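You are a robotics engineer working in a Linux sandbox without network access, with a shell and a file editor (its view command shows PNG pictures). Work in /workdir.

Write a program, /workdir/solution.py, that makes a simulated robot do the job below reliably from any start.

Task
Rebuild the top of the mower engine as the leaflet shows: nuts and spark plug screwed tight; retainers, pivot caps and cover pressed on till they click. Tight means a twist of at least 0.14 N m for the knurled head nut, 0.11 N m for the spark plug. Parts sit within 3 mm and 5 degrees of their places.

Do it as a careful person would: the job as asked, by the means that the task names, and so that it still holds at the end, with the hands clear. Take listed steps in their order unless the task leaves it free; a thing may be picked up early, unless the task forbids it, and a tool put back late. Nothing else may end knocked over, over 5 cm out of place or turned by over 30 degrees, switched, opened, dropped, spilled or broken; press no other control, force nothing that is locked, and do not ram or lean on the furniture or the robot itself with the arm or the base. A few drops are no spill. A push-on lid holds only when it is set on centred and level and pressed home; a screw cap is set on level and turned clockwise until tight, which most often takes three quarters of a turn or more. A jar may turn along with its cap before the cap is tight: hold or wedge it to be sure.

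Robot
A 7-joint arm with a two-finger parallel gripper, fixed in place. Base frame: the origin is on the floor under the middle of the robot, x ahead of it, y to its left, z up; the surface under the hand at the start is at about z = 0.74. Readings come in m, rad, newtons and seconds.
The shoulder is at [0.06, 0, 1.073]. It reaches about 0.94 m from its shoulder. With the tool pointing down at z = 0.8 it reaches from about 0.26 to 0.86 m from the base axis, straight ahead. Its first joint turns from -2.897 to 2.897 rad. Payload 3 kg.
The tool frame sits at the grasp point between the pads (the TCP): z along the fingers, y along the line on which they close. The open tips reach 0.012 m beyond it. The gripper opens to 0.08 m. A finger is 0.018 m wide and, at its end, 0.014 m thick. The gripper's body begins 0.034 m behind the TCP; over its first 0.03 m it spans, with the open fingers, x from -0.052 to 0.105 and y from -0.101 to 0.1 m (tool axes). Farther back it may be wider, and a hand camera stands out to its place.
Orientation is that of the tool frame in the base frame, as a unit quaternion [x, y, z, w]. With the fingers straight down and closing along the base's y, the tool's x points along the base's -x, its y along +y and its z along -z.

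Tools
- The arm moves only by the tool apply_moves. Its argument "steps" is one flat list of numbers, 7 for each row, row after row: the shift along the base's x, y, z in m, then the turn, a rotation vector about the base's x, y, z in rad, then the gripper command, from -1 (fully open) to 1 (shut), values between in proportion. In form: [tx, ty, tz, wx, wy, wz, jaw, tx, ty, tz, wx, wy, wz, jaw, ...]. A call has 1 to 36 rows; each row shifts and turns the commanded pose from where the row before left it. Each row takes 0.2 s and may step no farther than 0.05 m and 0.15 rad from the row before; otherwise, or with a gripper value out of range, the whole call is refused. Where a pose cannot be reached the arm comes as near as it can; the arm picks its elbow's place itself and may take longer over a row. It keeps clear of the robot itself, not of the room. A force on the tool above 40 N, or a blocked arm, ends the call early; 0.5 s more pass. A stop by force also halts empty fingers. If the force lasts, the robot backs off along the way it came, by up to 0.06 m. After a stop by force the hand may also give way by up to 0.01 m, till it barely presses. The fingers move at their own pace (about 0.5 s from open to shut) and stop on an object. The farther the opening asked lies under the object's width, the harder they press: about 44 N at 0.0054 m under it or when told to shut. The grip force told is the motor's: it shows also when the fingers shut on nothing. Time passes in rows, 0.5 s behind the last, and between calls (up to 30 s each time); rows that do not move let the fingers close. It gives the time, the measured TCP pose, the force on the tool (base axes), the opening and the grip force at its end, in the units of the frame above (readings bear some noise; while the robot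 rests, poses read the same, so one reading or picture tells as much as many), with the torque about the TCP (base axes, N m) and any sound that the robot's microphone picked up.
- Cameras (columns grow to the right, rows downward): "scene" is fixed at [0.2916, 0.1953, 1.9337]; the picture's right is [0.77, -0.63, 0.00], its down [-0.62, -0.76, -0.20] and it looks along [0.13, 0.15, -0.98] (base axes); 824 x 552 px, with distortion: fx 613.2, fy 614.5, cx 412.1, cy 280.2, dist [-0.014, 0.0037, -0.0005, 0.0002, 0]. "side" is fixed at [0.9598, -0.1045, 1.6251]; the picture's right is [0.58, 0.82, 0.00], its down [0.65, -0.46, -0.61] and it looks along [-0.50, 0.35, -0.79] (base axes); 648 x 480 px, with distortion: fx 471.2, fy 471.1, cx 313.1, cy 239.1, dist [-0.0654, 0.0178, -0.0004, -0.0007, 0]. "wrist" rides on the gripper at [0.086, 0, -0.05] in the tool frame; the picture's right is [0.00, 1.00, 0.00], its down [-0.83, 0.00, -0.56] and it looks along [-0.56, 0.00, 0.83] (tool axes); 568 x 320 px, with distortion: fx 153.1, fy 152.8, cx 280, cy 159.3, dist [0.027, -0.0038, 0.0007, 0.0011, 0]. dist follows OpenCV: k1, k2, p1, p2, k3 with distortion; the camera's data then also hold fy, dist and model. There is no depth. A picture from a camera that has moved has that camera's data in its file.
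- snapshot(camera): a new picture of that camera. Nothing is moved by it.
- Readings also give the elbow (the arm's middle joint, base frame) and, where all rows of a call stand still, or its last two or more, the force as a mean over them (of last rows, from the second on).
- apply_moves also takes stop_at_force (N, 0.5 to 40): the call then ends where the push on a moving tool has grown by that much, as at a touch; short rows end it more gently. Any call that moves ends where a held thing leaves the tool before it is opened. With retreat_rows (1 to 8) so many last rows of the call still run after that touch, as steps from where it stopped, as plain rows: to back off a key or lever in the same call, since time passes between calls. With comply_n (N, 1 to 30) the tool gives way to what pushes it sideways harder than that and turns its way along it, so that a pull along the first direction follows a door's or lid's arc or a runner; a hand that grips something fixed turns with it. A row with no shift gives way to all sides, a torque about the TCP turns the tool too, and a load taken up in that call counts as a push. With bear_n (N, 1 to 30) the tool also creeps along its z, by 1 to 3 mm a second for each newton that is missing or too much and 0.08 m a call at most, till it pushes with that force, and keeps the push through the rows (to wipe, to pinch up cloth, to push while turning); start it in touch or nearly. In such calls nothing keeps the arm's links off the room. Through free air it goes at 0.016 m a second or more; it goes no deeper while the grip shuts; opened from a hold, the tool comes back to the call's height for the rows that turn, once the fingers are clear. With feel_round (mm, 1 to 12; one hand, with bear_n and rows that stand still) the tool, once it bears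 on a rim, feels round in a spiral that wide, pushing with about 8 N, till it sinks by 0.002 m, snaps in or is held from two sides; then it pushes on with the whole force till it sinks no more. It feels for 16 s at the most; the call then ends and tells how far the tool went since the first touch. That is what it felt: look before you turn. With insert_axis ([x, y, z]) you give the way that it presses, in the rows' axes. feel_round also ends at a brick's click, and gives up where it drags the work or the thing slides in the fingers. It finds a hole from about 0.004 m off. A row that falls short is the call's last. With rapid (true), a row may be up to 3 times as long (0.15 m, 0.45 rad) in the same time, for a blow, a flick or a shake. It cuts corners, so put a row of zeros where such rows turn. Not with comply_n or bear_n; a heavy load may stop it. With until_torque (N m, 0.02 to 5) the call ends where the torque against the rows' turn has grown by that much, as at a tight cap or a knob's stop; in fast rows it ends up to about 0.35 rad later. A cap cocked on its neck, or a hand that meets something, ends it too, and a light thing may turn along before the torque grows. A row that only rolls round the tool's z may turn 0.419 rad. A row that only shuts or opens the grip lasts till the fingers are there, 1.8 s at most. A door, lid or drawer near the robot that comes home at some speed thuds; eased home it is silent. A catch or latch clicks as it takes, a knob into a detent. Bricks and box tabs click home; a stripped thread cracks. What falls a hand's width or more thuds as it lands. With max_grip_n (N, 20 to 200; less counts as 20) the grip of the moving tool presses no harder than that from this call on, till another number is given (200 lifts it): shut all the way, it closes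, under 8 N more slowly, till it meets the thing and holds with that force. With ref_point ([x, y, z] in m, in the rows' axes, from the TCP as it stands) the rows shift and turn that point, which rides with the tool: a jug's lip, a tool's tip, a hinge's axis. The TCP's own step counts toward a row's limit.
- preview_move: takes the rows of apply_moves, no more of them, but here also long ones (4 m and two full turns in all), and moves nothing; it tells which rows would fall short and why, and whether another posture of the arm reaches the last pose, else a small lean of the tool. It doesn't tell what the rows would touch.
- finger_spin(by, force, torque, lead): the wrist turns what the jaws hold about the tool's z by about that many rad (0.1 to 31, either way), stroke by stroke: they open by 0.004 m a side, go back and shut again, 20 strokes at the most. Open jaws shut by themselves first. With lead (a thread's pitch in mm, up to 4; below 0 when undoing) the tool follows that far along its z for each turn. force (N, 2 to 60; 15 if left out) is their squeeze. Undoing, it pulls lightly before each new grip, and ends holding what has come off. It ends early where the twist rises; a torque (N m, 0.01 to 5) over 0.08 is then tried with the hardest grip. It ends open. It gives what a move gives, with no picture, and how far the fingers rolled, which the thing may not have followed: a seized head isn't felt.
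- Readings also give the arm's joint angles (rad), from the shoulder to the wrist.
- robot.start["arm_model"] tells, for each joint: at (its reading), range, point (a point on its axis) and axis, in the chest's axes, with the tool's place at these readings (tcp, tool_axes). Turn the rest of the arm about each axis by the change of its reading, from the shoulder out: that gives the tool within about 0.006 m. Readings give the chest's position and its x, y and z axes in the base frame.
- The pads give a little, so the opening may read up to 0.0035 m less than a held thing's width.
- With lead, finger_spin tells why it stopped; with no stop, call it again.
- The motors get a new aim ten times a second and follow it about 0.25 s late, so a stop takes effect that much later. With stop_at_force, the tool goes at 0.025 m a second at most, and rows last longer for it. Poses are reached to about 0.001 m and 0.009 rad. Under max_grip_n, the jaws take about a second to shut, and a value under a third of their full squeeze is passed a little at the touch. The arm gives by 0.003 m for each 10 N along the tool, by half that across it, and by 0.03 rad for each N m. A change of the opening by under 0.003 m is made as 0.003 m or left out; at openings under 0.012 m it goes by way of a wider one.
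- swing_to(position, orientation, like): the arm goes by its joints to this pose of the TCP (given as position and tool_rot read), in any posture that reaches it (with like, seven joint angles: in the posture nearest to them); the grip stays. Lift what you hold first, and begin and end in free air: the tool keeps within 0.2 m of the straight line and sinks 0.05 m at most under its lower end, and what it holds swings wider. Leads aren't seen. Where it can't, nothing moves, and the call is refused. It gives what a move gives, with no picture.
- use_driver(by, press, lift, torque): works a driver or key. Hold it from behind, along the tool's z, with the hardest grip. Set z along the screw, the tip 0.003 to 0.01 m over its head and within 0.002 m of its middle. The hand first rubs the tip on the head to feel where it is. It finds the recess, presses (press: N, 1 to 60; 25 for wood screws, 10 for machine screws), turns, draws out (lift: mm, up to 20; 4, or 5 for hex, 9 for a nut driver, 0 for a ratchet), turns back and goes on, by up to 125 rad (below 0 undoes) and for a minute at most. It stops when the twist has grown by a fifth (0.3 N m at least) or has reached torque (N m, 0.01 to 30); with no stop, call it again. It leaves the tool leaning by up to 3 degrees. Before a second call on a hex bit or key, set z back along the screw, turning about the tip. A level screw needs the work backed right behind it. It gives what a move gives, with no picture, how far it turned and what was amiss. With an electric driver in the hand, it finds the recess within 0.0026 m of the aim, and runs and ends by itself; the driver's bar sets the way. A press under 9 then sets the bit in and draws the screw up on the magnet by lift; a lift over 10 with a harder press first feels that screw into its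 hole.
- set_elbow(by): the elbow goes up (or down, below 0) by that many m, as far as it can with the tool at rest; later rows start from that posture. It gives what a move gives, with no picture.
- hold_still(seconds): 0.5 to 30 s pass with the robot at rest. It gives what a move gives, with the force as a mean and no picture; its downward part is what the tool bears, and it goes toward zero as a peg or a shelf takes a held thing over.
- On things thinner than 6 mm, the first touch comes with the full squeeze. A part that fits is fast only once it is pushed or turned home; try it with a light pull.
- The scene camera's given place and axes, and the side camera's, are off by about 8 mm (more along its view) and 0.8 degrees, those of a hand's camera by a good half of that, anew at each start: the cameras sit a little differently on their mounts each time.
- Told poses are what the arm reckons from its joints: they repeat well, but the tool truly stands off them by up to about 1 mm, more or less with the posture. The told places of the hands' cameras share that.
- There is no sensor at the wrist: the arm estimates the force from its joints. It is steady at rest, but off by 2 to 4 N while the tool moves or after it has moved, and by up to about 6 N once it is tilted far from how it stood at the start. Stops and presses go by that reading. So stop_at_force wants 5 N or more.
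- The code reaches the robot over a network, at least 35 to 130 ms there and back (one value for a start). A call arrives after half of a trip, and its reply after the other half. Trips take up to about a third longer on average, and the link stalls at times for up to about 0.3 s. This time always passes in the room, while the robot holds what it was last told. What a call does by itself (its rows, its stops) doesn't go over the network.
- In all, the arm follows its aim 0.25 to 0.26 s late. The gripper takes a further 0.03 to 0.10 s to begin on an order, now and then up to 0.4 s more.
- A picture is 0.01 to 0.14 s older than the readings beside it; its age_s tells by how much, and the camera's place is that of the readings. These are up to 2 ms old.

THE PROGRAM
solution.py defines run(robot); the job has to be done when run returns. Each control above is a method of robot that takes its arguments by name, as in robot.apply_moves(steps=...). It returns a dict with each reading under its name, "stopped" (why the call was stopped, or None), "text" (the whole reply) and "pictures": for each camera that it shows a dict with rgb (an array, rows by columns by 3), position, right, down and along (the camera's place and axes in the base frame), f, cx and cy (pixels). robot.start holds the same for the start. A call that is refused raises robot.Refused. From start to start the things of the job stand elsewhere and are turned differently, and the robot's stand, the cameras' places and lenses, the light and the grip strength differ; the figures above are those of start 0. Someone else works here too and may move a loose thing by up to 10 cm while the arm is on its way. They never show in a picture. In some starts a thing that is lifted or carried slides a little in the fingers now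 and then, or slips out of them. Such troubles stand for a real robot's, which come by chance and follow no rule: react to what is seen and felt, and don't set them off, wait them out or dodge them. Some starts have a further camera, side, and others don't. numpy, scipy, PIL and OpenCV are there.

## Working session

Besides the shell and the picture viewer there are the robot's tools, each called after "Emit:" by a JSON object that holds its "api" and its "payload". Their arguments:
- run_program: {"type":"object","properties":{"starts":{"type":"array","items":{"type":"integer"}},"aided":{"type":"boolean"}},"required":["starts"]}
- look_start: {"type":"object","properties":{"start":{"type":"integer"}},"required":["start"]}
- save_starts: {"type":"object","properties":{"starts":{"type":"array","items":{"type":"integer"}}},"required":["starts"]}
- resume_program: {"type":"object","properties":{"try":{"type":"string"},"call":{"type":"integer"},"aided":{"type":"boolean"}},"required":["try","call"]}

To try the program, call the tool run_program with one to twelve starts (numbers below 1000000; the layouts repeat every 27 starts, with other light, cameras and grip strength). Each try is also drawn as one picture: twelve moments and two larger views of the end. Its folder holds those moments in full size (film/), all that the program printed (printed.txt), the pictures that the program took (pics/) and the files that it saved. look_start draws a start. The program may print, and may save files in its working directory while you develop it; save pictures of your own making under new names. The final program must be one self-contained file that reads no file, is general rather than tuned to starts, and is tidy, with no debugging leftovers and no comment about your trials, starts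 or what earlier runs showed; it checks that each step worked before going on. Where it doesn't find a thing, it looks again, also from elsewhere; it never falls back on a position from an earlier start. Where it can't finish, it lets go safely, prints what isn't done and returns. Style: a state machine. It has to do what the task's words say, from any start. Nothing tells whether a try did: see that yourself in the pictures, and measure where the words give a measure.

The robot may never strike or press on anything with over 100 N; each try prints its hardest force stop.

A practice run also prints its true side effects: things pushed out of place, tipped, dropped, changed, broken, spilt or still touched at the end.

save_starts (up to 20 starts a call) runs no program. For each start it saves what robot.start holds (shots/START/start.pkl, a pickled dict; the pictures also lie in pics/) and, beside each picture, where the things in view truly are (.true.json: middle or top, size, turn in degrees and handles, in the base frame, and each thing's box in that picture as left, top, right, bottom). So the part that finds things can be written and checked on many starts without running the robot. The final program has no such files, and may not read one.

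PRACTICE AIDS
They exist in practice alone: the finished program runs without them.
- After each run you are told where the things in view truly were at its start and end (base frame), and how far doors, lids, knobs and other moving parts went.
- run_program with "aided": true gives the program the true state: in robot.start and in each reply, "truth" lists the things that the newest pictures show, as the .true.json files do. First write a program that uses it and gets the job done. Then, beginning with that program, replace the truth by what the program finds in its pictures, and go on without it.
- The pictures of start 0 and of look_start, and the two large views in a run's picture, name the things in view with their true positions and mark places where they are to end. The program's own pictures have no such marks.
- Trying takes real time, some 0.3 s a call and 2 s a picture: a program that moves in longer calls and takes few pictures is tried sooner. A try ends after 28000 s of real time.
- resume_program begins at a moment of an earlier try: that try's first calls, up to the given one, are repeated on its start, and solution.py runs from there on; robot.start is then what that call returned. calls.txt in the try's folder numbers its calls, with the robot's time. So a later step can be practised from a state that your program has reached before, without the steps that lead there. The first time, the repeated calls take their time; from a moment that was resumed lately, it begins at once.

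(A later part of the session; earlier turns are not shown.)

```bash
cd /workdir; cat src/j_skills.py src/k_job.py
```

```text
# ------------------------------------------------------------------------------------------------
# Mounting the parts
# ------------------------------------------------------------------------------------------------

@dataclass(eq=False)
class Step:
    kind: Kind
    place: tuple        # of the part's origin, in the frame of the head or else of the deck
    turns: tuple        # yaws that it may have there; for round parts, the tool's bearings
    lift: float         # how far above its place it is lined up
    opening: float      # of the fingers when they let go
    sweep: float = 0.0  # degrees by which the tool turns it clockwise at one go

    @property
    def on_head(self):
        return self.kind not in (GASKET, HEAD, NUT)


HEAD_TOP = 35.5
STEPS = [Step(GASKET, (0, 0, 1.5), (0,), 54, 10), Step(HEAD, (0, 0, HEAD_TOP), (0,), 52, 76),
         Step(NUT, (-48, 33, HEAD_TOP), (224, 44), 34, 24, 110),
         Step(NUT, (48, -33, HEAD_TOP), (245, 215, 275, 185), 34, 24, 220),
         Step(NUT, (48, 33, HEAD_TOP), (246, 66), 34, 24, 110),
         Step(NUT, (-48, -33, HEAD_TOP), (245, 215, 275, 185), 34, 24, 220),
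         Step(PLUG, (0, PLUG_Y, -12), (140, 155, 125, 70, 85, 55, 110, 170, 40, 95), 36, 30, 35),
         *[Step(SPRING, (x, 0, 0), (90 - 45 * np.sign(x), 270 - 45 * np.sign(x)), 56, 24) for x in SIDES],
         *[Step(RETAINER, (x, 0, 20), (90 - 45 * np.sign(x), 270 - 45 * np.sign(x)), 36, 24) for x in SIDES],
         *[Step(ROD, (x, ROD_Y, 30.5 - ROD_LENGTH), (90, 270), 150, 12) for x in SIDES],
         *[Step(ROCKER, (x, POST_Y, 30.5), (0, 180), 30, 19) for x in SIDES],
         *[Step(CAP, (x, POST_Y, 34.2), (180, 0), 26, 20) for x in SIDES],
         Step(COVER, (0, 26.8, 0), (0, 180), 64, 80)]


class Fitter(Scooper):
    """Knows how each kind of part is taken, mounted and checked."""

    def base(self, step):
        if not step.on_head:
            return self.deck
        heads = [thing.pose for thing in self.mounted if thing.kind is HEAD]
        return heads[0] if heads else self.deck.raised(HEAD_TOP)

    def tool_at(self, step, load, yaw):
        """The tool pose that has the load in its place."""
        place, held = self.base(step).moved(*step.place, yaw), load.pose.inverse()
        if step.kind.round or step.kind in (ROD, PLUG):
            place = place.moved(yaw=-bearing(held.R))
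        return place @ held

    def plan_mount(self, step, load, gap):
        """(yaw, spot above the place) from which the load can be mounted, or None."""
        planner = self.planner
        near = () if step.kind is PLUG else self.mounted + self.all_of(BLOCK)
        axis = self.base(step)(*step.place)
        tops = {self.tool_at(step, load, yaw * DEG).raised(step.lift): yaw * DEG for yaw in step.turns}

        def suits(top, joints):
            down = top.raised(-step.lift + 4 * (step.kind is PLUG))
            path = [down.spun(-share * step.sweep * DEG, axis) for share in np.linspace(0, 1, 5)]
            return planner.passes(top, joints, path, step.opening, near) is not None

        spot = planner.first(list(tops), gap, load, suits)
        return spot and (tops[spot.pose], spot)

    def usable(self, step):
        """A test of whether a grasp lets the hand mount the part."""
        known = {}

        def test(grasp):
            load = Thing(step.kind, grasp.held.inverse())
            key = tuple(np.round(self.tool_at(step, load, 0).points(100 * np.eye(3)), 4).flat)
            if key not in known:
                known[key] = self.plan_mount(step, load, grasp.width)
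            return known[key]

        return test

    def measure_head(self, view):
        head, = [thing for thing in self.mounted if thing.kind is HEAD]
        hiding = [thing for thing in self.mounted if thing.kind not in (HEAD, GASKET)]
        if self.load:
            hiding.append(Thing(self.load.kind, view.hand @ self.load.pose))
        found = fit([view.without(solids_of(hiding))], head_drawing, head.pose,
                    (0.002, 0.002, 0.0005, 0, 0, 0.03), (4, 3, 2, 1.5))
        note("head", match=found.match, seen=found.seen, at=self.deck.local(found.pose.p), yaw=(found.pose.yaw - self.deck.yaw) / DEG)
        if found.match > 0.5 and found.seen > 0.3:
            head.pose = Pose(np.r_[found.pose.p[:2], head.pose.p[2]], found.pose.R)
        return found

    def measure_load(self, view):
        """Sees how the load sits between the fingers."""
        load = self.load
        pose = view.hand @ load.pose
        found = fit([view], load.kind.drawing, pose, (0.002, 0.0005, 0, 0, 0, 0), (4, 3, 2, 1.5), view.hand.R)
        note("load", load.kind.name, match=found.match, seen=found.seen, shift=view.hand.local(found.pose.p) - view.hand.local(pose.p))

    def line_up(self, step):
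        """Brings the load above its place and measures both; returns the tool's pose at the place."""
        plan = self.plan_mount(step, self.load, self.arm.gap)
        if plan is None:
            raise Trouble(f"the {step.kind.name} cannot be brought to its place")
        yaw, spot = plan
        self.travel(spot)
        view = self.arm.look()
        if step.kind is not GASKET:
            self.measure_load(view)
        if step.on_head and step.kind is not COVER:
            self.measure_head(view)
        return self.tool_at(step, self.load, yaw)

    def lower(self, goal, start, newtons=6.0):
        """Lowers the load from start (mm above the goal) till it rests; returns how high that is."""
        self.arm.settle(goal.raised(start), 15)
        self.arm.touch(goal.raised(-4), newtons)
        note("lower", above=self.above(goal), off=apart(self.arm.pose.p, goal.p), force=self.arm.force)
        return self.above(goal)

    def feel_in(self, goal, newtons, **options):
        """Feels round for the hole or the pin that the load has missed."""
        clicked = self.arm.press(newtons, feel_round=3, **options)
        note("feel", above=self.above(goal), off=goal.local(self.arm.pose.p), clicked=clicked)
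        return clicked

    def is_fast(self):
        """Tries the load with a light pull."""
        arm = self.arm
        start = arm.aim
        before = arm.pose.p[2]
        arm.follow([start.raised(3)], 1)
        risen = (arm.pose.p[2] - before) / MM
        note("pull", risen=risen, force=arm.force)
        arm.follow([start], 1)
        return risen < 1.5

    def leave(self, step, pose=None):
        """Lets go of the mounted load and draws back."""
        thing = self.let_go(step.opening)
        thing.pose = pose or Pose(self.base(step)(*step.place), thing.pose.level().R)
        self.mounted.append(thing)
        self.arm.glide(self.arm.pose.shifted(-self.arm.pose.R[:, 2] * 50 * MM), step=12)
        return thing

    # Parts that are only set in place

    def mount_gasket(self, step):
        arm = self.arm
        goal = self.line_up(step)
        for x, y in [(0, 0)] + [(radius * np.cos(a), radius * np.sin(a)) for radius, count in ((1.2, 6), (2.4, 10))
                                for a in np.arange(count) * 2 * np.pi / count]:
            there = goal.shifted(self.deck.R @ [x, y, 0] * MM)
            arm.settle(there.raised(48), 15)
            if not arm.touch(there.raised(18), 5):
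                break
            note("gasket stop", x=x, y=y, above=self.above(goal))
        else:
            raise Trouble("the gasket does not go over the studs")
        thing = self.let_go(step.opening)
        thing.pose = self.deck.moved(*step.place)
        self.mounted.append(thing)
        arm.glide(arm.aim.shifted(-arm.aim.R[:, 2] * 40 * MM), step=5)

    def mount_head(self, step):
        goal = self.line_up(step)
        if self.lower(goal, 48, 9) > 3:
            self.feel_in(goal, 10)
            self.arm.touch(self.arm.aim.raised(-self.above(goal) - 4), 9)
        if self.above(goal) > 3:
            raise Trouble("the head does not go down over the studs")
        self.leave(step)

    def mount_spring(self, step):
        goal = self.line_up(step)
        if self.lower(goal, 34) > 12:
            raise Trouble("the spring does not go over the valve")
        self.leave(step)

    def mount_rod(self, step):
        goal = self.line_up(step)
        if self.lower(goal, ROD_LENGTH - 30.5 + 8) > 90:
            self.feel_in(goal, 6)
            self.arm.touch(self.arm.aim.raised(-self.above(goal) - 4), 6)
        if self.above(goal) > 55:
            raise Trouble("the push rod does not go into its hole")
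        self.leave(step)

    def mount_rocker(self, step):
        goal = self.line_up(step)
        if self.lower(goal, 20) > 2.5:
            self.feel_in(goal, 6)
        if self.above(goal) > 2.5:
            raise Trouble("the rocker does not go over its post")
        self.leave(step)

    # Parts that click home

    def mount_push_fit(self, step):
        arm, name = self.arm, step.kind.name
        goal = self.line_up(step)
        height = self.lower(goal, {RETAINER: 14, CAP: 17, COVER: 58}[step.kind], 7)
        clicked = arm.snapped
        if height > 3.5:
            clicked |= self.feel_in(goal, 24)
        if self.above(goal) > 3.5:
            raise Trouble(f"the {name} does not go on")
        clicked = clicked or arm.press(24) or arm.press(30)
        note("pressed", above=self.above(goal), clicked=clicked, force=arm.force)
        arm.follow([arm.aim.raised(arm.force[2] / 2.5)], 3)
        arm.aim = arm.pose
        if not clicked and not self.is_fast():
            raise Trouble(f"the {name} does not click home")
        self.leave(step)

    # Parts that are screwed

    def start_thread(self, step, goal):
        """Turns the load clockwise under a light push till its thread has caught."""
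        arm, axis = self.arm, self.base(step)(*step.place)
        for _ in range(3):
            start = arm.aim
            arm.follow([start.raised(-1).spun(-share * step.sweep * DEG, axis) for share in np.linspace(0, 1, 4)])
            arm.follow([arm.aim.raised(1)])
            if self.is_fast():
                return
            arm.follow([start.raised(2).spun(-share * step.sweep * DEG, axis) for share in np.linspace(1, 0, 4)])
            arm.touch(start.raised(-4), 5)
        raise Trouble(f"the {step.kind.name}'s thread does not catch")

    def stroke(self, start, sweep, opening):
        """Takes a new hold and turns clockwise; returns the twist that the part bore at the end."""
        arm = self.arm
        end = start.spun(-sweep)
        arm.send(arm.rolls(end, sweep, opening) + [(start, arm.SHUT)] + arm.rolls(start, -sweep, arm.SHUT))
        gripping, gap = arm.twist, arm.gap
        if arm.stopped or gap < 8:
            raise Trouble("the fingers lost their hold while screwing")
        arm.grip(opening)
        arm.learn()
        return gripping - arm.twist

    def mount_nut(self, step):
        arm, sweep = self.arm, step.sweep * DEG
        goal = self.line_up(step)
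        if abs(self.lower(goal, 13, 5) - 8.5) > 3:
            raise Trouble("the nut does not meet its stud")
        self.start_thread(step, goal)
        nut = self.let_go(step.opening)
        nut.pose = self.deck.moved(*step.place)
        self.mounted.append(nut)
        start = Pose(np.r_[arm.pose.p[:2], nut.pose(z=25)[2]], pointing(bearing(goal.R)))
        arm.settle(start.spun(-sweep))
        twists = []
        while len(twists) < 2 or min(twists[-2:]) < 0.19:
            if len(twists) * sweep > 9 * 2 * np.pi:
                raise Trouble("the nut does not come tight")
            twists.append(self.stroke(start, sweep, step.opening))
        note("nut", twists=np.array(twists[-5:]), turns=len(twists) * step.sweep / 360)
        arm.glide(arm.aim.raised(50), step=12)

    def mount_plug(self, step):
        arm = self.arm
        goal = self.line_up(step)
        if self.lower(goal, 20, 5) > 8:
            self.feel_in(goal, 8, insert_axis=[0.0, 0.0, -1.0])
        if self.above(goal) > 8:
            raise Trouble("the spark plug does not go into its hole")
        self.start_thread(step, goal)
        plug = self.leave(step)
        self.tighten_plug(plug)

    def tighten_plug(self, plug):
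        """Runs the plug down by its insulator and tightens it by its hexagon."""
        arm, planner, sweep = self.arm, self.planner, 200 * DEG
        tops = [Pose(plug.pose(z=110), pointing(self.chain.azimuth(plug.pose.p) + yaw * DEG)) for yaw in (145, 125, 165)]
        spot = planner.first(tops, 30)
        if spot is None:
            raise Trouble("the spark plug cannot be reached from above")
        self.travel(spot, 22)
        self.measure_head(arm.look())
        plug.pose = self.base(STEPS[-1]).moved(0, PLUG_Y, -12)
        start = Pose(plug.pose(z=51), spot.pose.R)
        arm.settle(start.raised(40))
        if arm.touch(start, 8):
            raise Trouble("the fingers met something on their way to the spark plug")
        arm.send([(start, arm.SHUT)] + arm.rolls(start, -sweep, arm.SHUT))
        arm.grip(20)
        twists = [self.stroke(start, sweep, 20) for _ in range(7)]
        note("plug", twists=np.array(twists))
        arm.grip(29)
        start = start.raised(-13).spun(-sweep / 4)
        arm.settle(start.raised(13))
        if arm.touch(start, 8):
            raise Trouble("the fingers met something on their way to the spark plug's hexagon")
        for _ in range(6):
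            free = arm.twist
            arm.grip(arm.SHUT)
            for k in range(1, 27):
                arm.follow([start.spun(-0.08 * k)])
                note("hex", k=k, twist=arm.twist - free, gap=arm.gap)
                if arm.twist - free > 0.3:
                    gripping = arm.twist
                    arm.grip(29)
                    if gripping - arm.twist > 0.22:
                        arm.glide(arm.aim.raised(55), step=12)
                        return
                    free = arm.twist
                    arm.grip(arm.SHUT)
            arm.grip(29)
            arm.glide(start)
        raise Trouble("the spark plug does not come tight")

    def mount(self, step):
        skills = {GASKET: self.mount_gasket, HEAD: self.mount_head, NUT: self.mount_nut, PLUG: self.mount_plug,
                  SPRING: self.mount_spring, ROD: self.mount_rod, ROCKER: self.mount_rocker}
        skills.get(step.kind, self.mount_push_fit)(step)

    def inspect(self, step):
        """Looks whether the part that was mounted last sits in its place."""
        thing = self.mounted[-1]
        if step.kind in (GASKET, HEAD):
            view = self.view_from([self.arm.viewpoint(thing.pose(0, 10), self.deck.yaw + yaw * DEG, 0, 175) for yaw in (90, 60, 120)])
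        else:
            view = self.arm.look()
        found = fit([view], step.kind.drawing, thing.pose, FLAT, (4, 3, 2, 1.5))
        note("inspect", step.kind.name, match=found.match, seen=found.seen, at=thing.pose.local(found.pose.p), yaw=wrap(found.pose.yaw - thing.pose.yaw) / DEG, share=colour_share(view, thing))
        if step.kind is HEAD:
            self.measure_head(view)


# ------------------------------------------------------------------------------------------------
# The job
# ------------------------------------------------------------------------------------------------

class State(Enum):
    LOCATE = auto()     # find the block and calibrate the camera
    SURVEY = auto()     # find the loose parts
    PREPARE = auto()    # move parts that are in the way now or would be out of reach later
    FETCH = auto()      # take the part for the next step
    MOUNT = auto()      # put it in its place and make it fast
    CHECK = auto()      # look whether it sits as it should
    RECOVER = auto()    # get clear after a step that did not work
    FINISH = auto()     # let go, get clear and tell what is not done
    DONE = auto()


class Job(Fitter):
    PATIENCE = 5        # troubles that are borne within one step

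    def __init__(self, robot):
        super().__init__(robot)
        self.steps = list(STEPS)
        self.troubles = 0
        self.state = State.LOCATE

    def run(self):
        while self.state is not State.DONE:
            checkpoint(self)
            try:
                self.state = getattr(self, "on_" + self.state.name.lower())()
            except Trouble as trouble:
                print(f"Trouble: {trouble}.")
                self.troubles += 1
                self.state = State.RECOVER if self.troubles <= self.PATIENCE else State.FINISH

    def on_locate(self):
        self.locate_block()
        return State.SURVEY

    def on_survey(self):
        self.survey()
        return State.PREPARE

    def on_prepare(self):
        if self.steps[0].kind is GASKET:
            self.make_room_for_gasket()
        elif self.steps[0].kind is HEAD:
            self.return_stand()
            self.kept_free = []
            self.clear_corners()
        return State.FETCH

    def on_fetch(self):
        step = self.steps[0]
        parts = [thing for thing in self.loose if thing.kind is step.kind]
        if not parts:
            raise Trouble(f"no {step.kind.name} is in sight")
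        if step.kind is GASKET:
            self.take_gasket(parts[0])
            return State.MOUNT
        for part in parts:
            if self.pick(part, mounting_grasps(step.kind), self.usable(step)):
                return State.MOUNT
        self.relocate(parts[0])
        return State.FETCH

    def on_mount(self):
        self.mount(self.steps[0])
        return State.CHECK

    def on_check(self):
        self.inspect(self.steps[0])
        self.steps.pop(0)
        self.troubles = 0
        return State.PREPARE if self.steps else State.FINISH

    def on_recover(self):
        return State.FINISH

    def on_finish(self):
        if self.steps:
            print("Not done: " + ", ".join(step.kind.name for step in self.steps) + ".")
        else:
            self.rise()
            print("The engine's top is rebuilt.")
        return State.DONE

    def make_room_for_gasket(self):
        """Clears what would be in the way of the scoop, and brings the stand within reach."""
        (gasket,), (stand,) = self.all_of(GASKET), self.all_of(STAND)
        way, hold, slant = self.plan_scoop(stand)
        self.kept_free = self.scoop_room(stand, way, hold, slant)
        for thing in [thing for thing in self.loose if thing is not gasket and self.in_the_way(thing.solids)]:
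            self.relocate(thing)
        if way:
            if not self.measure_gasket(gasket, stand):
                raise Trouble("the gasket has been moved")
            way[0] = stand.pose
            self.stand_moves.append((way, hold))
            self.slide_stand(way, hold)
            gasket.pose = stand.pose.moved(y=20)

    def clear_corners(self):
        """Moves the parts that could not be reached any more once the head is on."""
        ahead = [Thing(HEAD, self.deck.raised(HEAD_TOP)), Thing(PLUG, self.deck.moved(0, PLUG_Y, HEAD_TOP - 12))]
        planner = Planner(self.chain, self.level, self.fixed + ahead)
        for thing in [thing for thing in self.loose if thing.kind not in (HEAD, ROD)]:
            if not self.plan_pick(thing, plain_grasps(thing.kind), planner=planner):
                self.relocate(thing)

    def relocate(self, thing):
        """Moves a thing to a place from which it can be mounted."""
        kind = thing.kind
        step = next(step for step in self.steps if step.kind is kind)
        holds = list(filter(self.usable(step), mounting_grasps(kind)))
        if not holds:
            raise Trouble(f"the {kind.name}'s place cannot be reached")
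        note("relocate", kind.name, at=self.deck.local(thing.pose.p))
        for choice in (plain_grasps, makeshift_grasps):
            if self.pick(thing, choice(kind)):
                self.put_down(lambda there: self.plan_pick(there, holds))
                return
        raise Trouble(f"the {kind.name} cannot be reached")


def run(robot):
    Job(robot).run()
```

```bash
cd /workdir; cat src/c_view.py src/d_fit.py
```

```text
# ------------------------------------------------------------------------------------------------
# Pictures
# ------------------------------------------------------------------------------------------------

class View:
    """One picture with its lens and place. mount is the camera's offset from its told place."""

    def __init__(self, picture, mount=None, hand=None, gap=80.0):
        self.rgb = np.asarray(picture["rgb"], np.float32)
        self.height, self.width = self.rgb.shape[:2]
        self.focal = np.array([picture["f"], picture.get("fy", picture["f"])])
        self.centre = np.array([picture["cx"], picture["cy"]])
        self.lens = np.array(picture.get("dist", np.zeros(5)), float)
        axes = np.transpose([picture[k] for k in ("right", "down", "along")])
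        self.told = Pose(picture["position"], Rotation.from_matrix(axes).as_matrix())
        self.mount = np.zeros(6) if mount is None else mount
        self.hand, self.gap = hand, gap
        self.widest = 1.08 * np.linalg.norm([self.width, self.height] / self.focal) / 2
        self.cache = {}

    @property
    def camera(self):
        return self.told @ Pose(self.mount[:3], turn(self.mount[3:], 1))

    def pixels(self, points, camera=None):
        """Where the points show; those outside the lens's field go far off the picture."""
        d = (camera or self.camera).local(points)
        xy = d[..., :2] / np.maximum(d[..., 2:], 1e-3)
        r = np.sum(xy * xy, -1, keepdims=True)
        outside = r > self.widest ** 2
        r = np.minimum(r, self.widest ** 2)
        k1, k2, p1, p2, k3 = self.lens
        bent = (xy * (1 + r * (k1 + r * (k2 + r * k3)) + 2 * xy[..., :1] * p2 + 2 * xy[..., 1:] * p1)
                + r * [p2, p1])
        return np.where(outside, xy / np.maximum(1, abs(xy).max(-1, keepdims=True) / 20), bent) * self.focal + self.centre

    def rays(self, pixels):
        matrix = np.array([[self.focal[0], 0, self.centre[0]], [0, self.focal[1], self.centre[1]],
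                           [0, 0, 1]])
        xy = cv2.undistortPoints(np.asarray(pixels, float).reshape(-1, 1, 2), matrix, self.lens)
        return unit(np.c_[xy[:, 0], np.ones(len(xy))] @ self.camera.R.T)

    def on_plane(self, pixels, z):
        rays, eye = self.rays(pixels), self.camera.p
        return eye + rays * ((z - eye[2]) / np.minimum(rays[:, 2:], -1e-3))

    def sample(self, image, pixels, border=0.0):
        at = np.asarray(pixels, np.float32)
        flat = at.reshape(-1, at.shape[-2] if at.ndim > 2 else 1, 2)
        got = cv2.remap(image, flat, None, cv2.INTER_LINEAR, borderValue=(border,) * 4)
        return got.reshape(at.shape[:-1] + image.shape[2:])

    def paint(self, mask, points, value=0.0, grow=0):
        """Fills the outline of a convex set of points."""
        a, b = np.triu_indices(len(points), 1)
        share = np.linspace(0, 1, 9)[:, None, None]
        points = (points[a] * share + points[b] * (1 - share)).reshape(-1, 3)
        points = points[self.camera.local(points)[:, 2] > 5]
        if len(points) > 2:
            hull = cv2.convexHull(np.int32(self.pixels(points) * 16))
            cv2.fillConvexPoly(mask, hull, value, shift=4)
            if grow:
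                cv2.polylines(mask, [hull], True, value, 2 * grow, shift=4)

    @property
    def open(self):
        """1 where the picture shows the room, 0 at its border and on the robot's own fingers."""
        if "open" not in self.cache:
            mask = np.zeros((self.height, self.width), np.float32)
            mask[3:-3, 3:-3] = 1
            if self.hand is not None:
                for side, piece in itertools.product((-1, 1), FINGER_OUTLINE):
                    corners = (piece + [0, self.gap / 2, 0]) * [1, side, 1]
                    self.paint(mask, self.hand.points(corners), grow=1)
                mask[int(self.pixels(self.hand(24, 0, -34))[1]) - 6:] = 0
            self.cache["open"] = mask
        return self.cache["open"]

    @property
    def tint(self):
        """Redness, blueness and lightness as logarithms, zero for the table's wood."""
        if "tint" not in self.cache:
            r, g, b = np.moveaxis(np.log(self.rgb + 6), 2, 0)
            tint = np.dstack([r - g, b - g, (r + g) / 2])
            wood = (tint[..., 0] > 0.12) & (tint[..., 0] < 0.35) & (tint[..., 1] < -0.33)
            base = np.median(tint[wood], axis=0) if wood.mean() > 0.02 else (0.22, -0.43, 5.1)
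            self.cache["tint"] = (tint - base).astype(np.float32)
        return self.cache["tint"]

    def coloured(self, *names):
        """1 where the nearest of the COLOURS is one of these."""
        if "colour" not in self.cache:
            self.cache["colour"] = np.argmin([np.sum(((self.tint - tint) * [1, 1, 0.3]) ** 2, -1)
                                              for tint in COLOURS.values()], 0)
        return np.float32([name in names for name in COLOURS])[self.cache["colour"]]

    def clear_of(self, solids):
        """Like open, but also 0 where one of the solids stands in the way."""
        mask = self.open.copy()
        for solid in solids:
            self.paint(mask, solid.corners(), grow=1)
        return mask

    def without(self, solids):
        """The same picture, with what these solids cover left out."""
        view = copy(self)
        view.cache = dict(self.cache, open=self.clear_of(solids))
        return view


COLOURS = {"wood": (0, 0, 0), "shade": (0.02, -0.02, -0.6), "pale": (-0.04, 0.16, 0.05),
           "grey": (-0.2, 0.36, 0), "black": (-0.16, 0.35, -1.2), "blue": (-0.32, 0.72, -1.1),
           "brass": (0.08, -0.5, -0.3), "copper": (0.36, -0.2, -0.35), "red": (0.5, 0.06, -0.45)}


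FINGER_OUTLINE = [box_points((-9.5, 0, -7), (9.5, 14.5, 12.5)),
                  np.vstack([box_points((-10, 7, -7), (10, 15, -6)),
                             box_points((-11, 12, -36), (11, 28, -34))])]


class Sheet:
    """A square grid of points on a level plane, on which pictures are laid out from above."""

    def __init__(self, views, middle, half, step, hiding=()):
        self.views, self.middle, self.step = views, np.array(middle, float), step
        self.size = 2 * int(half / step) + 1
        self.points = self.point(*np.indices((self.size, self.size)))
        self.layers = []
        for view in views:
            pixels = view.pixels(self.points)
            distance = np.linalg.norm(self.points - view.camera.p, axis=-1)
            steep = (view.camera.p[2] - self.middle[2]) / distance
            weight = view.sample(view.clear_of(hiding), pixels) * (steep > 0.4) / distance ** 3
            self.layers.append((view, pixels, np.float32(weight)))
        self.weight = sum(weight for _, _, weight in self.layers)
        self.seen = np.float32(self.weight > 0)

    def point(self, i, j):
        offset = np.stack(np.broadcast_arrays(i - self.size // 2, j - self.size // 2, 0), -1)
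        return self.middle + offset * self.step * MM

    def blend(self, image_of):
        return sum(view.sample(image_of(view), pixels) * weight
                   for view, pixels, weight in self.layers) / (self.weight + 1e-9)

    def share(self, *colours):
        return self.blend(lambda view: view.coloured(*colours))

    def mean(self, image, stencil):
        """The mean of the image under the stencil at each cell, and how much of it is in sight."""
        stencil = np.float32(stencil) / np.sum(stencil)
        seen = cv2.filter2D(self.seen, -1, stencil, borderType=cv2.BORDER_CONSTANT)
        return cv2.filter2D(image, -1, stencil, borderType=cv2.BORDER_CONSTANT) / (seen + 1e-3), seen

    def offsets(self, reach):
        """Offsets (mm) of the cells of a stencil from its middle."""
        cells = np.arange(-int(reach / self.step) - 1, int(reach / self.step) + 2) * self.step
        return np.stack(np.meshgrid(cells, cells, [0.0], indexing="ij"), -1)[:, :, 0]


# ------------------------------------------------------------------------------------------------
# Fitting a drawing to pictures. A drawing is a function of the eye's place in the part's frame. It
# gives rows of point, outward direction, tangent and sign (+1: lighter outside, 0: any contrast).
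# ------------------------------------------------------------------------------------------------

def edge_rows(points, outward, tangent, sign):
    points = np.atleast_2d(points)
    return np.column_stack([points, np.broadcast_to(outward, points.shape),
                            np.broadcast_to(tangent, points.shape), np.full(len(points), sign)])


def ring(x, y, z, radius, count=24):
    angle = np.arange(count) * 2 * np.pi / count
    return np.c_[x + radius * np.cos(angle), y + radius * np.sin(angle), np.full(count, z)]


def circle(x, y, z, radius, count, sign):
    outward = ring(0, 0, 0, 1, count)
    return edge_rows(ring(x, y, z, radius, count), outward, np.cross(UP, outward), sign)


def line(a, b, outward, count, sign):
    share = (np.arange(count)[:, None] + 0.5) / count
    return edge_rows(a + share * np.subtract(b, a), outward, unit(np.subtract(b, a)), sign)


def frame(x0, x1, y0, y1, z, corner, count, sign=0):
    """The straight parts of a rectangle's outline."""
    return np.vstack([line((x0 + corner, y0, z), (x1 - corner, y0, z), (0, -1, 0), count, sign),
                      line((x0 + corner, y1, z), (x1 - corner, y1, z), (0, 1, 0), count, sign),
                      line((x0, y0 + corner, z), (x0, y1 - corner, z), (-1, 0, 0), count, sign),
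                      line((x1, y0 + corner, z), (x1, y1 - corner, z), (1, 0, 0), count, sign)])


def rounded(x0, x1, y0, y1, z, corner, count):
    """A rectangle's whole outline with its round corners."""
    arcs = circle(0, 0, z, corner, 16, 0)[np.arange(16) % 4 > 0]
    arcs[:, :2] += np.where(arcs[:, :2] > 0, [x1 - corner, y1 - corner], [x0 + corner, y0 + corner])
    return np.vstack([frame(x0, x1, y0, y1, z, corner, count), arcs])


def flanks(x, y, radius, bottom, top, eye, count):
    """The two side edges of an upright cylinder."""
    toward = np.arctan2(eye[1] - y, eye[0] - x)
    spread = np.arccos(min(radius / np.hypot(eye[0] - x, eye[1] - y), 0.99))
    return np.vstack([line((x, y, bottom) + radius * out, (x, y, top) + radius * out, out, count, 0)
                      for out in (heading(toward - spread), heading(toward + spread))])


def turned(*profile):
    """Points on a solid of revolution round z, from (radius, z) pairs."""
    return np.vstack([ring(0, 0, z, radius) for radius, z in profile])


def slab(x0, x1, y0, y1, z0, z1, corner):
    """Points on a box with rounded upright edges."""
    return np.vstack([ring(x, y, z, corner, 16) for x in (x0 + corner, x1 - corner)
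                      for y in (y0 + corner, y1 - corner) for z in (z0, z1)])


def outline(bodies, eye, spacing, sign=0):
    """The silhouette of a union of convex bodies, each given as points."""
    ahead = unit(np.vstack(bodies).mean(0) - eye)
    across = unit(np.cross(ahead, np.eye(3)[np.argmin(abs(ahead))]))
    basis = np.c_[across, np.cross(ahead, across)]

    def flat(points):
        return np.float32(1000 * ((points - eye) @ basis) / ((points - eye) @ ahead)[:, None])

    hulls = [body[cv2.convexHull(flat(body), returnPoints=False)[:, 0]] for body in bodies]
    rows = []
    for hull in hulls:
        steps = np.roll(hull, -1, 0) - hull
        ends = np.cumsum(np.linalg.norm(np.cross(steps, unit(hull - eye)), axis=1)) + 1e-9
        along = np.arange(spacing / 2, ends[-1], spacing)
        k = np.searchsorted(ends, along)
        points = hull[k] + steps[k] * (1 - (ends[k] - along) / np.diff(ends, prepend=0)[k])[:, None]
        outward = unit(np.cross(steps[k], points - eye))
        outward *= np.sign(np.sum(outward * (points - hull.mean(0)), 1))[:, None]
        free = np.ones(len(points), bool)
        for other in (flat(h) for h in hulls if h is not hull):
            free &= [cv2.pointPolygonTest(other, tuple(map(float, q)), False) < 0
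                     for q in flat(points + 0.5 * outward)]
        rows.append(edge_rows(points, outward, unit(steps[k]), sign)[free])
    return np.vstack(rows)


def edge_normals(view, pose, rows, camera=None):
    """Each row's pixel and the outward direction of its edge in the picture."""
    at, out, along = view.pixels(pose.points(np.stack(
        [rows[:, :3], rows[:, :3] + 0.1 * rows[:, 3:6], rows[:, :3] + 0.1 * rows[:, 6:9]])), camera)
    normal = unit((along - at)[:, ::-1] * [-1, 1])
    return at, normal * np.sign(np.sum((out - at) * normal, 1))[:, None]


def edge_strength(change, sign):
    return np.where(sign == 0, np.linalg.norm(change, axis=-1) / 1.73, change.mean(-1) * sign)


def find_edges(view, pose, rows, reach, camera):
    """The strongest edge within reach (pixels) of each row: pixel, normal and weight."""
    at, normal = edge_normals(view, pose, rows, camera)
    offsets = np.arange(-reach - 1.5, reach + 1.51, 0.25)
    probes = at[:, None] + offsets[:, None] * normal[:, None]
    profile = view.sample(view.rgb, probes)
    slope = ndimage.gaussian_filter1d(profile, 1.8, axis=1, order=1)[:, 5:-5] * 4
    strength = edge_strength(slope, rows[:, 9:]) * 100 / (profile.mean((1, 2))[:, None] + 30)
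    k = np.argmax(strength * (1 - 0.3 * (offsets[5:-5] / reach) ** 2), 1)
    k = np.clip(k, 1, strength.shape[1] - 2)
    a, b, c = (strength[np.arange(len(k)), k + i] for i in (-1, 0, 1))
    shift = offsets[5:-5][k] + 0.25 * np.clip(0.5 * (a - c) / np.minimum(a - 2 * b + c, -1e-6), -2, 2)
    seen = view.sample(view.open, probes[:, [5, len(offsets) // 2, -6]]).min(1) > 0.99
    found = seen & (b > 2) & (b > 0.97 * np.maximum(a, c))
    return at + normal * shift[:, None], normal, found * np.minimum(b / 9, 1), seen


def contrast(view, poses, rows, colour=""):
    """How well the picture shows the drawing's edges, and its colour inside them, at many poses."""
    sides = np.stack([rows[:, :3] - rows[:, 3:6] * 2, rows[:, :3] + rows[:, 3:6] * 2])
    at = view.pixels(np.array([pose.points(sides) for pose in poses]))
    inner, outer = np.moveaxis(view.sample(view.rgb, at), 1, 0)
    own = view.sample(view.coloured(colour), at)
    strength = edge_strength(outer - inner, rows[:, 9]) / ((outer + inner).mean(-1) / 2 + 30)
    return np.mean((np.clip(strength / 0.2, -0.5, 1) + own[:, 0] - own[:, 1])
                   * view.sample(view.open, at).min(1), 1)


FLAT = (0.02, 0.02, 0, 0, 0, 0.3)
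FLAT_ANY_HEIGHT = (0.02, 0.02, 0.02, 0, 0, 0.3)
FREE = (0.02, 0.02, 0.02, 0.2, 0.2, 0.3)
ROUND = (0.02, 0.02, 0, 0, 0, 0)


@dataclass
class Fit:
    pose: Pose
    match: float    # share of the edges in sight that lie where the drawing has them
    seen: float     # share of the drawing that is in sight
    mount: np.ndarray


def fit(views, drawing, pose, freedom, reaches=(5, 3, 2, 1.5), axes=np.eye(3), calibrate=False):
    """Moves pose till the drawing lies on the pictures' edges.

    freedom is how far it is expected to shift along and turn about the given axes (0: not at
    all). With calibrate the offset of the camera on its mount is found along with it.
    """
    count = len(views)
    spread = np.r_[freedom, np.full(6, 0.01 * calibrate), np.tile(np.repeat([3e-4, 6e-4], 3), count)]
    spread = np.maximum(spread, 1e-8)
    x = np.zeros(len(spread))

    def placed(x):
        return Pose(pose.p + axes @ x[:3], turn(axes @ x[3:6], 1) @ pose.R)

    def camera(x, i):
        offset = views[i].mount + x[6:12] + x[12 + 6 * i:18 + 6 * i]
        return views[i].told @ Pose(offset[:3], turn(offset[3:], 1))

    def misses(x, i):
        at, normal = edges[i][:2]
        return np.sum((views[i].pixels(placed(x).points(rows[i][:, :3]), camera(x, i)) - at) * normal, 1)

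    for reach in reaches:
        rows = [drawing(placed(x).local(view.camera.p)) for view in views]
        edges = [find_edges(view, placed(x), rows[i], reach, camera(x, i))
                 for i, view in enumerate(views)]
        slopes = []
        for i in range(count):
            here, slope = misses(x, i), np.zeros((len(rows[i]), len(x)))
            for j in np.flatnonzero(spread[:6] > 1e-8).tolist() + list(range(6, 12)):
                slope[:, j] = (misses(x + 1e-6 * np.eye(len(x))[j], i) - here) / 1e-6
            slope[:, 12 + 6 * i:18 + 6 * i] = slope[:, 6:12]
            slopes.append(slope)
        slope, trust = np.vstack(slopes), np.concatenate([e[2] for e in edges])
        miss = np.concatenate([misses(x, i) for i in range(count)])
        for width in np.array([1, 0.7, 0.5, 0.35, 0.35]) * reach:
            weight = trust / (1 + (miss / width) ** 2) ** 2 / 0.35 ** 2
            step = -np.linalg.solve(slope.T @ (slope * weight[:, None]) + np.diag(spread ** -2.0),
                                    slope.T @ (weight * miss) + x / spread ** 2)
            x, miss = x + step, miss + slope @ step
    seen = np.concatenate([e[3] for e in edges])
    return Fit(placed(x), np.sum((abs(miss) < 0.7) & (trust > 0)) / max(seen.sum(), 1), seen.mean(),
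               views[0].mount + x[6:12])
```

```bash
cd /workdir; cat src/e_parts.py src/f_find.py; cat dev/trailer.py dev/build.py tmp/t.py
```

```text
# ------------------------------------------------------------------------------------------------
# The engine and its parts. Round parts have their origin at the foot of their axis; the block,
# the gasket and the head have it on their top face.
# ------------------------------------------------------------------------------------------------

TABLE_GUESS = 0.74
DECK = 160.0        # the block's top face over the table
STUDS = [(-48, 33), (48, 33), (48, -33), (-48, -33)]
SIDES = (16, -16)   # x of the two valves, rocker posts and push rods
POST_Y, ROD_Y, PLUG_Y = 27, 54, -34
ROD_LENGTH = 126


def deck_drawing(eye):
    return np.vstack([frame(-60, 60, -49, 69, 0, 12, 10), circle(0, 0, 0, 18.5, 20, 1)]
                     + [circle(x, ROD_Y, 0, 3.5, 8, 1) for x in SIDES]
                     + [flanks(x, y, 3.7, 8, 40, eye, 4) for x, y in STUDS])


def gasket_drawing(eye):
    holes = np.vstack([circle(0, 0, 0, 33, 24, 0)] + [circle(x, y, 0, 4.4, 8, 0) for x, y in STUDS]
                      + [circle(x, ROD_Y, 0, 4.2, 6, 0) for x in SIDES])
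    holes[:, 3:6] *= -1
    rows = np.vstack([rounded(-60, 60, -49, 69, 0, 12, 10), holes])
    rows[np.sum(rows[:, 3:6] * (eye - rows[:, :3]), 1) > 0, 2] = -1.5
    return rows


def stand_drawing(eye):
    return np.vstack([frame(30, 40, -40, 60, -1.5, 2, 12, -1), frame(-40, -30, -40, 60, -1.5, 2, 12, -1),
                      line((-28, 2, -8.5), (28, 2, -8.5), (0, -1, 0), 8, -1),
                      line((-28, 18, -8.5), (28, 18, -8.5), (0, 1, 0), 8, -1)])


def head_drawing(eye):
    return np.vstack([frame(-60, 60, -49, 67, 0, 12, 8), circle(0, PLUG_Y, 0, 7.2, 14, 1),
                      frame(-29.5, 29.5, -13.5, 67.5, 10, 3, 6)]
                     + [circle(x, y, 0, 4.35, 8, 1) for x, y in STUDS])


def silhouette(*bodies, spacing=3.0, marks=()):
    return lambda eye: np.vstack([outline(bodies, eye, spacing), *marks])


def holder_drawing(eye):
    return np.vstack([frame(-80, 80, -30, 30, 23, 2, 8), circle(-55, 0, 23, 7, 16, 1)])


def leaflet_drawing(eye):
    return np.vstack([line((-210, 0, 3), (210, 0, 3), (0, -1, 0), 30, 0)]
                     + [line((x, 10, 17), (x, 75, 130), (np.sign(x), 0, 0), 10, 0) for x in (-216, 216)])


def upright(radius, bottom, top, x=0, y=0):
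    return (x, y, bottom), (x, y, top), radius


def box(x0, x1, y0, y1, z0, z1, corner=0):
    return (x0 + corner, y0 + corner, z0), (x1 - corner, y1 - corner, z1), corner


def at(x=0.0, y=0.0, z=0.0, R=np.eye(3)):
    return Pose(np.array([x, y, z]) * MM, R)


@dataclass(eq=False)
class Kind:
    name: str
    count: int
    drawing: object
    boxes: list             # (low corner, high corner, swelling) of the solids that cover it
    colour: str = ""        # its patch of colour as it lies on the table: half sizes and height
    half: tuple = ()
    level: float = 8.0
    rest: Pose = field(default_factory=at)      # its frame in that of the patch, on the table
    ways: int = 1           # in how many ways round the patch can be read

    @property
    def round(self):
        return len(self.half) == 1

    @property
    def core(self):
        """Points round its largest solid, a little inside it."""
        low, high, radius = max(self.boxes, key=lambda b: np.prod(np.subtract(b[1], b[0]) + [2 * b[2], 2 * b[2], 0]))
        return np.vstack([ring(*corner, max(radius - 1.5, 0), 8) for corner in box_points(low, high)])


BLOCK = Kind("block", 1, deck_drawing,
             [box(-122, 122, -84, 108, -160, -148), box(-78, 90, -68, 78, -148, -50, 10),
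              box(-62, 62, -52, 72, -50, 0, 10), box(-115, 130, -8, 18, -113, -87)]
             + [upright(4, 0, 44, x, y) for x, y in STUDS])
LEAFLET = Kind("leaflet", 1, leaflet_drawing,
               [box(-218, 218, 15.2 * k - 3, 190, 26.6 * k, 26.6 * k + 27) for k in range(10)])
HEAD = Kind("head", 1, head_drawing,
            [box(-60, 60, -49, 69, -34, 0, 10), box(-29.5, 29.5, -13.5, 67.5, 0, 10)]
            + [upright(r, z0, z1, x, y) for x in SIDES
               for y, r, z0, z1 in ((POST_Y, 6.4, 0, 30), (POST_Y, 3.75, 30, 46), (0, 4.5, 0, 29))],
            "grey", (60, 59), 34, at(0, -9, 34), 4)
GASKET = Kind("gasket", 1, gasket_drawing, [box(-60, 60, -49, 69, -1.5, 0, 10)],
              "copper", (60, 59), 15, at(0, -10, 15.3), 4)
STAND = Kind("gasket's stand", 1, stand_drawing, [box(-50, 60, -42, 62, -15.3, -1.5)])
COVER = Kind("cover", 1, silhouette(slab(-33.2, 33.2, -44.4, 44.4, 0, 55, 2), spacing=6),
             [box(-33.2, 33.2, -44.4, 44.4, 0, 55), upright(9, 55, 69)], "black", (33, 44), 45, ways=4)
HOLDER = Kind("rod holder", 1, holder_drawing, [box(-80, 80, -30, 30, 0, 23)],
              "pale", (80, 30), 23, ways=2)
ROD = Kind("push rod", 2, silhouette(turned((3, 25), (3, ROD_LENGTH)), spacing=5),
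           [upright(3, 0, ROD_LENGTH)])
ROCKER_BODY = np.vstack([box_points((-x, -y, 0), (x, y, z)) for x, y, z in (
    (8, 10, 9), (7.7, 20, 7), (7.4, 29.4, 4.2), (6.2, 32, 3.4), (3.6, 33, 3))])
ROCKER = Kind("rocker", 2, silhouette(ROCKER_BODY, spacing=4),
              [box(-8, 8, -33, 33, 0, 10)], "black", (8, 33))
PLUG = Kind("spark plug", 1,
            silhouette(turned((6.5, 0), (6.5, 12)), turned((9, 12), (9, 17)), turned((10.8, 17), (10.8, 32)),
                       turned((6.7, 32), (5.7, 62)), turned((3, 62), (3, 70))),
            [upright(6.5, 0, 12), upright(11.5, 12, 32), upright(6.7, 32, 70)],
            "grey", (8, 33), 10, at(0, 35, 10, turn([1, 0, 0], 90 * DEG)), 2)
NUT = Kind("nut", 4, silhouette(turned((10, 0), (10, 2.6)), turned((8.8, 2.6), (8.8, 17)),
                                marks=[circle(0, 0, 17.3, 4.2, 12, 1)]),
           [upright(10, 0, 18)], "brass", (9.5,))
SPRING = Kind("spring", 2, silhouette(turned((8.6, 0), (9.6, 1), (9.6, 19), (8.6, 20))),
              [upright(10, 0, 20)], "blue", (10,))
RETAINER = Kind("retainer", 2, silhouette(turned((9.8, 0), (10.1, 8)), marks=[circle(0, 0, 8, 3, 10, 1)]),
                [upright(10, 0, 8)], "grey", (10.5,))
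CAP = Kind("pivot cap", 2, silhouette(turned((5.8, 0), (5.8, 6.2)),
                                      turned((7.2, 6.2), (7.2, 14), (6.5, 14.8)), spacing=2.5),
           [upright(7.3, 0, 15.5)], "red", (7.3,))
LOOSE = (HEAD, GASKET, COVER, ROCKER, PLUG, NUT, SPRING, CAP, RETAINER)


@dataclass(eq=False)
class Thing:
    kind: Kind
    pose: Pose

    @property
    def solids(self):
        return [Solid(self.pose, *shape) for shape in self.kind.boxes]

    @property
    def patch(self):
        return self.pose @ self.kind.rest.inverse()


def solids_of(things):
    return [solid for thing in things for solid in thing.solids]


# ------------------------------------------------------------------------------------------------
# Finding things
# ------------------------------------------------------------------------------------------------

def find_deck(view, table):
    """The pose of the block's top face, known by the dark disc of its piston, or None."""
    sheet = Sheet([view], np.r_[view.camera.p[:2], table + DECK * MM], 460, 2.0)
    light = sheet.blend(lambda v: v.tint[..., 2])
    radius = np.linalg.norm(sheet.offsets(45), axis=-1)
    disc = radius < 46
    pattern = np.interp(radius, [17, 20, 31, 35], [-1.0, -0.55, -0.55, 0.0])
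    pattern = np.float32((pattern - pattern[disc].mean()) * disc)
    mean, seen = sheet.mean(light, disc)
    spread = np.maximum(sheet.mean(light ** 2, disc)[0] - mean ** 2, 0) + 1e-3
    score = cv2.filter2D(light, -1, pattern) / np.sqrt(spread * np.sum(pattern ** 2) * disc.sum())
    score *= (seen > 0.99) & (sheet.mean(sheet.share("grey", "black"), disc)[0] > 0.8)
    if score.max() < 0.6:
        return None
    middle = sheet.point(*np.unravel_index(score.argmax(), score.shape))
    poses = [Pose.flat(*middle, yaw * DEG) for yaw in range(0, 360, 3)]
    rows = np.vstack([frame(-60, 60, -49, 69, 0, 12, 10)] + [circle(x, ROD_Y, 0, 3.5, 8, 1) for x in SIDES])
    found = fit([view], deck_drawing, poses[np.argmax(contrast(view, poses, rows))], FLAT_ANY_HEIGHT)
    return found.pose if found.match > 0.5 else None


class Table:
    """The table's top within reach: all but stretches without wood that are wider than any part."""

    def __init__(self, views, deck, shoulder):
        self.top = deck(z=-DECK)[2]
        self.sheet = Sheet(views, deck(z=-DECK), 800, 4.0, Thing(BLOCK, deck).solids)
        bare = self.sheet.share("wood", "shade", "pale") < 0.5
        wide = ndimage.distance_transform_edt(bare, self.sheet.step) > 75
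        self.inland = np.minimum(ndimage.distance_transform_edt(~wide, self.sheet.step) - 75,
                                 980 - np.linalg.norm((self.sheet.points - shoulder)[..., :2], axis=-1) / MM)

    def margin(self, points):
        """How far (mm) the points lie inside the table's top."""
        cells = (np.asarray(points) - self.sheet.middle)[..., :2] / MM / self.sheet.step
        return ndimage.map_coordinates(self.inland, np.moveaxis(cells + self.sheet.size // 2, -1, 0),
                                       order=1, cval=-1)


def find_leaflet(table, deck):
    """The leaflet on its stand, known by the long edge between its paper and the table, or None."""
    sheet = table.sheet
    allowed = np.all(abs(deck.local(sheet.points) - [0, 175, -DECK]) < [550, 275, 1], -1)
    paper, wood = sheet.share("grey", "black"), sheet.share("wood", "shade", "pale")
    offsets, found = sheet.offsets(250), []
    for yaw in deck.yaw + np.arange(-45, 46, 2) * DEG:
        x, y, _ = np.moveaxis(offsets @ turn(UP, yaw), -1, 0)
        score = (allowed * sheet.mean(paper, (abs(x) < 212) & (abs(y - 16) < 12))[0]
                 * sheet.mean(wood, (abs(x) < 216) & (abs(y + 12) < 8))[0]
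                 * (1 + sheet.mean(wood, (abs(abs(x) - 232) < 10) & (abs(y - 6) < 10))[0]) / 2)
        found.append((score.max(), Pose(sheet.point(*np.unravel_index(score.argmax(), score.shape)),
                                        turn(UP, yaw))))
    score, pose = max(found, key=lambda pair: pair[0])
    return Thing(LEAFLET, fit(sheet.views, leaflet_drawing, pose, FLAT).pose) if score > 0.55 else None


def patches(sheet, kind, table):
    """(score, pose on the table) where a patch of the kind's colour and shape stands out."""
    own, wood = sheet.share(kind.colour), sheet.share("wood", "shade", "pale")
    allowed = table.margin(sheet.points) > 8
    margin = 2 + 0.1 * min(kind.half)
    offsets = sheet.offsets(np.linalg.norm(kind.half) + 3 * margin + 6)
    best, best_yaw = np.zeros_like(own), np.zeros_like(own)
    for yaw in [0] if kind.round else np.arange(0, np.pi, min(12 * DEG, 8 / max(kind.half))):
        local = abs(offsets @ turn(UP, yaw))[..., :2]
        out = np.linalg.norm(local, axis=-1) - kind.half if kind.round else (local - kind.half).max(-1)
        inner, outer = (out < -margin / 2) & (out > -22), (out > margin) & (out < 2 * margin + 4)
        inside, seen = sheet.mean(own, inner)
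        score = ((inside - sheet.mean(own, outer)[0]) * (seen > 0.5) * allowed
                 * np.interp(sheet.mean(wood, outer)[0], [0.4, 0.72], [0, 1]))
        best_yaw[score > best] = yaw
        best = np.maximum(best, score)
    for _ in range(kind.count + 2):
        cell = np.unravel_index(best.argmax(), best.shape)
        if best[cell] > 0.35:
            yield best[cell], Pose.flat(*sheet.point(*cell)[:2], table.top, best_yaw[cell])
        cv2.circle(best, (int(cell[1]), int(cell[0])), int(max(*kind.half, 16) / sheet.step), 0, -1)


def nearest_views(views, point, hiding, count):
    """The closest few views that have the point in sight."""
    clear = [view for view in views
             if view.sample(view.clear_of(hiding), view.pixels(point[None]))[0] > 0.99]
    return sorted(clear, key=lambda view: np.linalg.norm(view.camera.p - point))[:count]


def find_things(views, wanted, known, table, middle, half):
    """Things lying on the table round middle, beside the known ones; wanted has counts by kind."""
    found = []
    for kind, count in wanted.items():
        hiding = solids_of(known + found)
        sheet = Sheet(views, np.r_[middle[:2], table.top + kind.level * MM], half,
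                      2.5 if min(kind.half) < 12 else 5.0, hiding)
        rated = []
        for score, patch in patches(sheet, kind, table):
            pose = patch @ kind.rest
            near = nearest_views(views, patch(z=kind.level), hiding, 3)
            if near and not kind.round:
                best = max((fit(near, kind.drawing, patch.moved(yaw=2 * np.pi * way / kind.ways) @ kind.rest,
                                FLAT, (5, 3, 2, 1.5)) for way in range(kind.ways)), key=lambda f: f.match)
                score, pose = score * min(best.match / 0.7, 1), best.pose
            rated.append((score, Thing(kind, pose)))
        rated.sort(key=lambda pair: -pair[0])
        found += [thing for score, thing in rated[:count] if score > 0.4]
    return found


def colour_share(view, thing):
    """How much of what shows inside the thing's outline has the thing's colour."""
    mask = np.zeros_like(view.open)
    view.paint(mask, thing.pose.points(thing.kind.core), 1.0)
    mask *= view.open
    return np.sum(mask * view.coloured(thing.kind.colour)) / (mask.sum() + 1)


def pinpoint(view, thing, reach=8):
    """The best fit of the thing's drawing within reach (mm) of where it is thought to be."""
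    kind, fits = thing.kind, []
    shifts = lattice(*[np.arange(-reach, reach + 1, 1.0 if kind.round else 2.0)] * 2, (0,), 0)[:, :3]
    slews = np.arange(-12, 13, 4) * DEG if kind in (ROCKER, PLUG) else [0]
    for way in range(kind.ways if kind in (HEAD, GASKET, PLUG) else 1):
        patch = thing.patch.moved(yaw=2 * np.pi * way / kind.ways)
        poses = [(patch.moved(yaw=slew) @ kind.rest).shifted(shift * MM) for slew in slews for shift in shifts]
        rows = kind.drawing((patch @ kind.rest).local(view.camera.p))
        fits.append(fit([view], kind.drawing, poses[np.argmax(contrast(view, poses, rows, kind.colour))],
                        ROUND if kind.round else FLAT, (3, 2, 1.5) if kind.round else (6, 4, 3, 2, 1.5)))
    return max(fits, key=lambda found: found.match)





# ---- development only
import sys as _sys
_sys.path.insert(0, '/workdir/dev')
import devkit as _dk
_dk.G = globals()
note, checkpoint, run = _dk.note, _dk.checkpoint, _dk.run
import glob,sys,re
src=''.join(open(f).read() for f in sorted(glob.glob('/workdir/src/*.py')))
if 'final' in sys.argv:
    src=re.sub(r'^ *(note|checkpoint)\(.*\n','',src,flags=re.M)
else: src+=open('/workdir/dev/trailer.py').read()
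compile(src,'solution.py','exec')
open('/workdir/solution.py','w').write(src); print(len(src.split('\n')),'lines')
import sys,time; sys.path.insert(0,'/workdir/dev')
from lib import *
job=loadjob('045_start2',112); job.chain.effort=0
for L in range(27):
    deck,m=calib(L); T=things(L); g=[t for t in T if t.kind is GASKET][0]; job.level=deck(z=-DECK)[2]; job.chain.effort=0; t0=time.time()
    stand=Thing(STAND,g.pose)
    job.deck=deck; job.fixed=[t for t in T if t.kind in (BLOCK,LEAFLET,HOLDER)]+[stand]; job.loose=[t for t in T if t not in job.fixed]; job.mounted=[]; job.load=None
    try: way,hold,slant=job.plan_scoop(stand)
    except Trouble as e: print(L,e); continue
    job.kept_free=job.scoop_room(stand,way,hold,slant)
    bl=[t.kind.name for t in job.loose if t is not g and job.in_the_way(t.solids)]
    tool=scooping(at(),SCOOP,slant,0); gp=at(30,0,-8.3,turn([0,1,0],SCOOP))@at(-59,0,.75); load=Thing(GASKET,tool.inverse()@gp)
    p=job.plan_mount(STEPS[0],load,1.5); low=None
    if p: low=job.planner.rate([job.tool_at(STEPS[0],load,0).raised(16)],10,seed=p[1].joints)[0].round(0)
    print(L,'slant %.0f'%(slant/DEG),(g.pose.local(way[-1].p).round(0),round((way[-1].yaw-g.pose.yaw)/DEG),(hold.p*1e3).round(0)) if way else '',bl,'mount',bool(p),low,p and p[1].joints.round(1),'%.1fs'%(time.time()-t0))
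```

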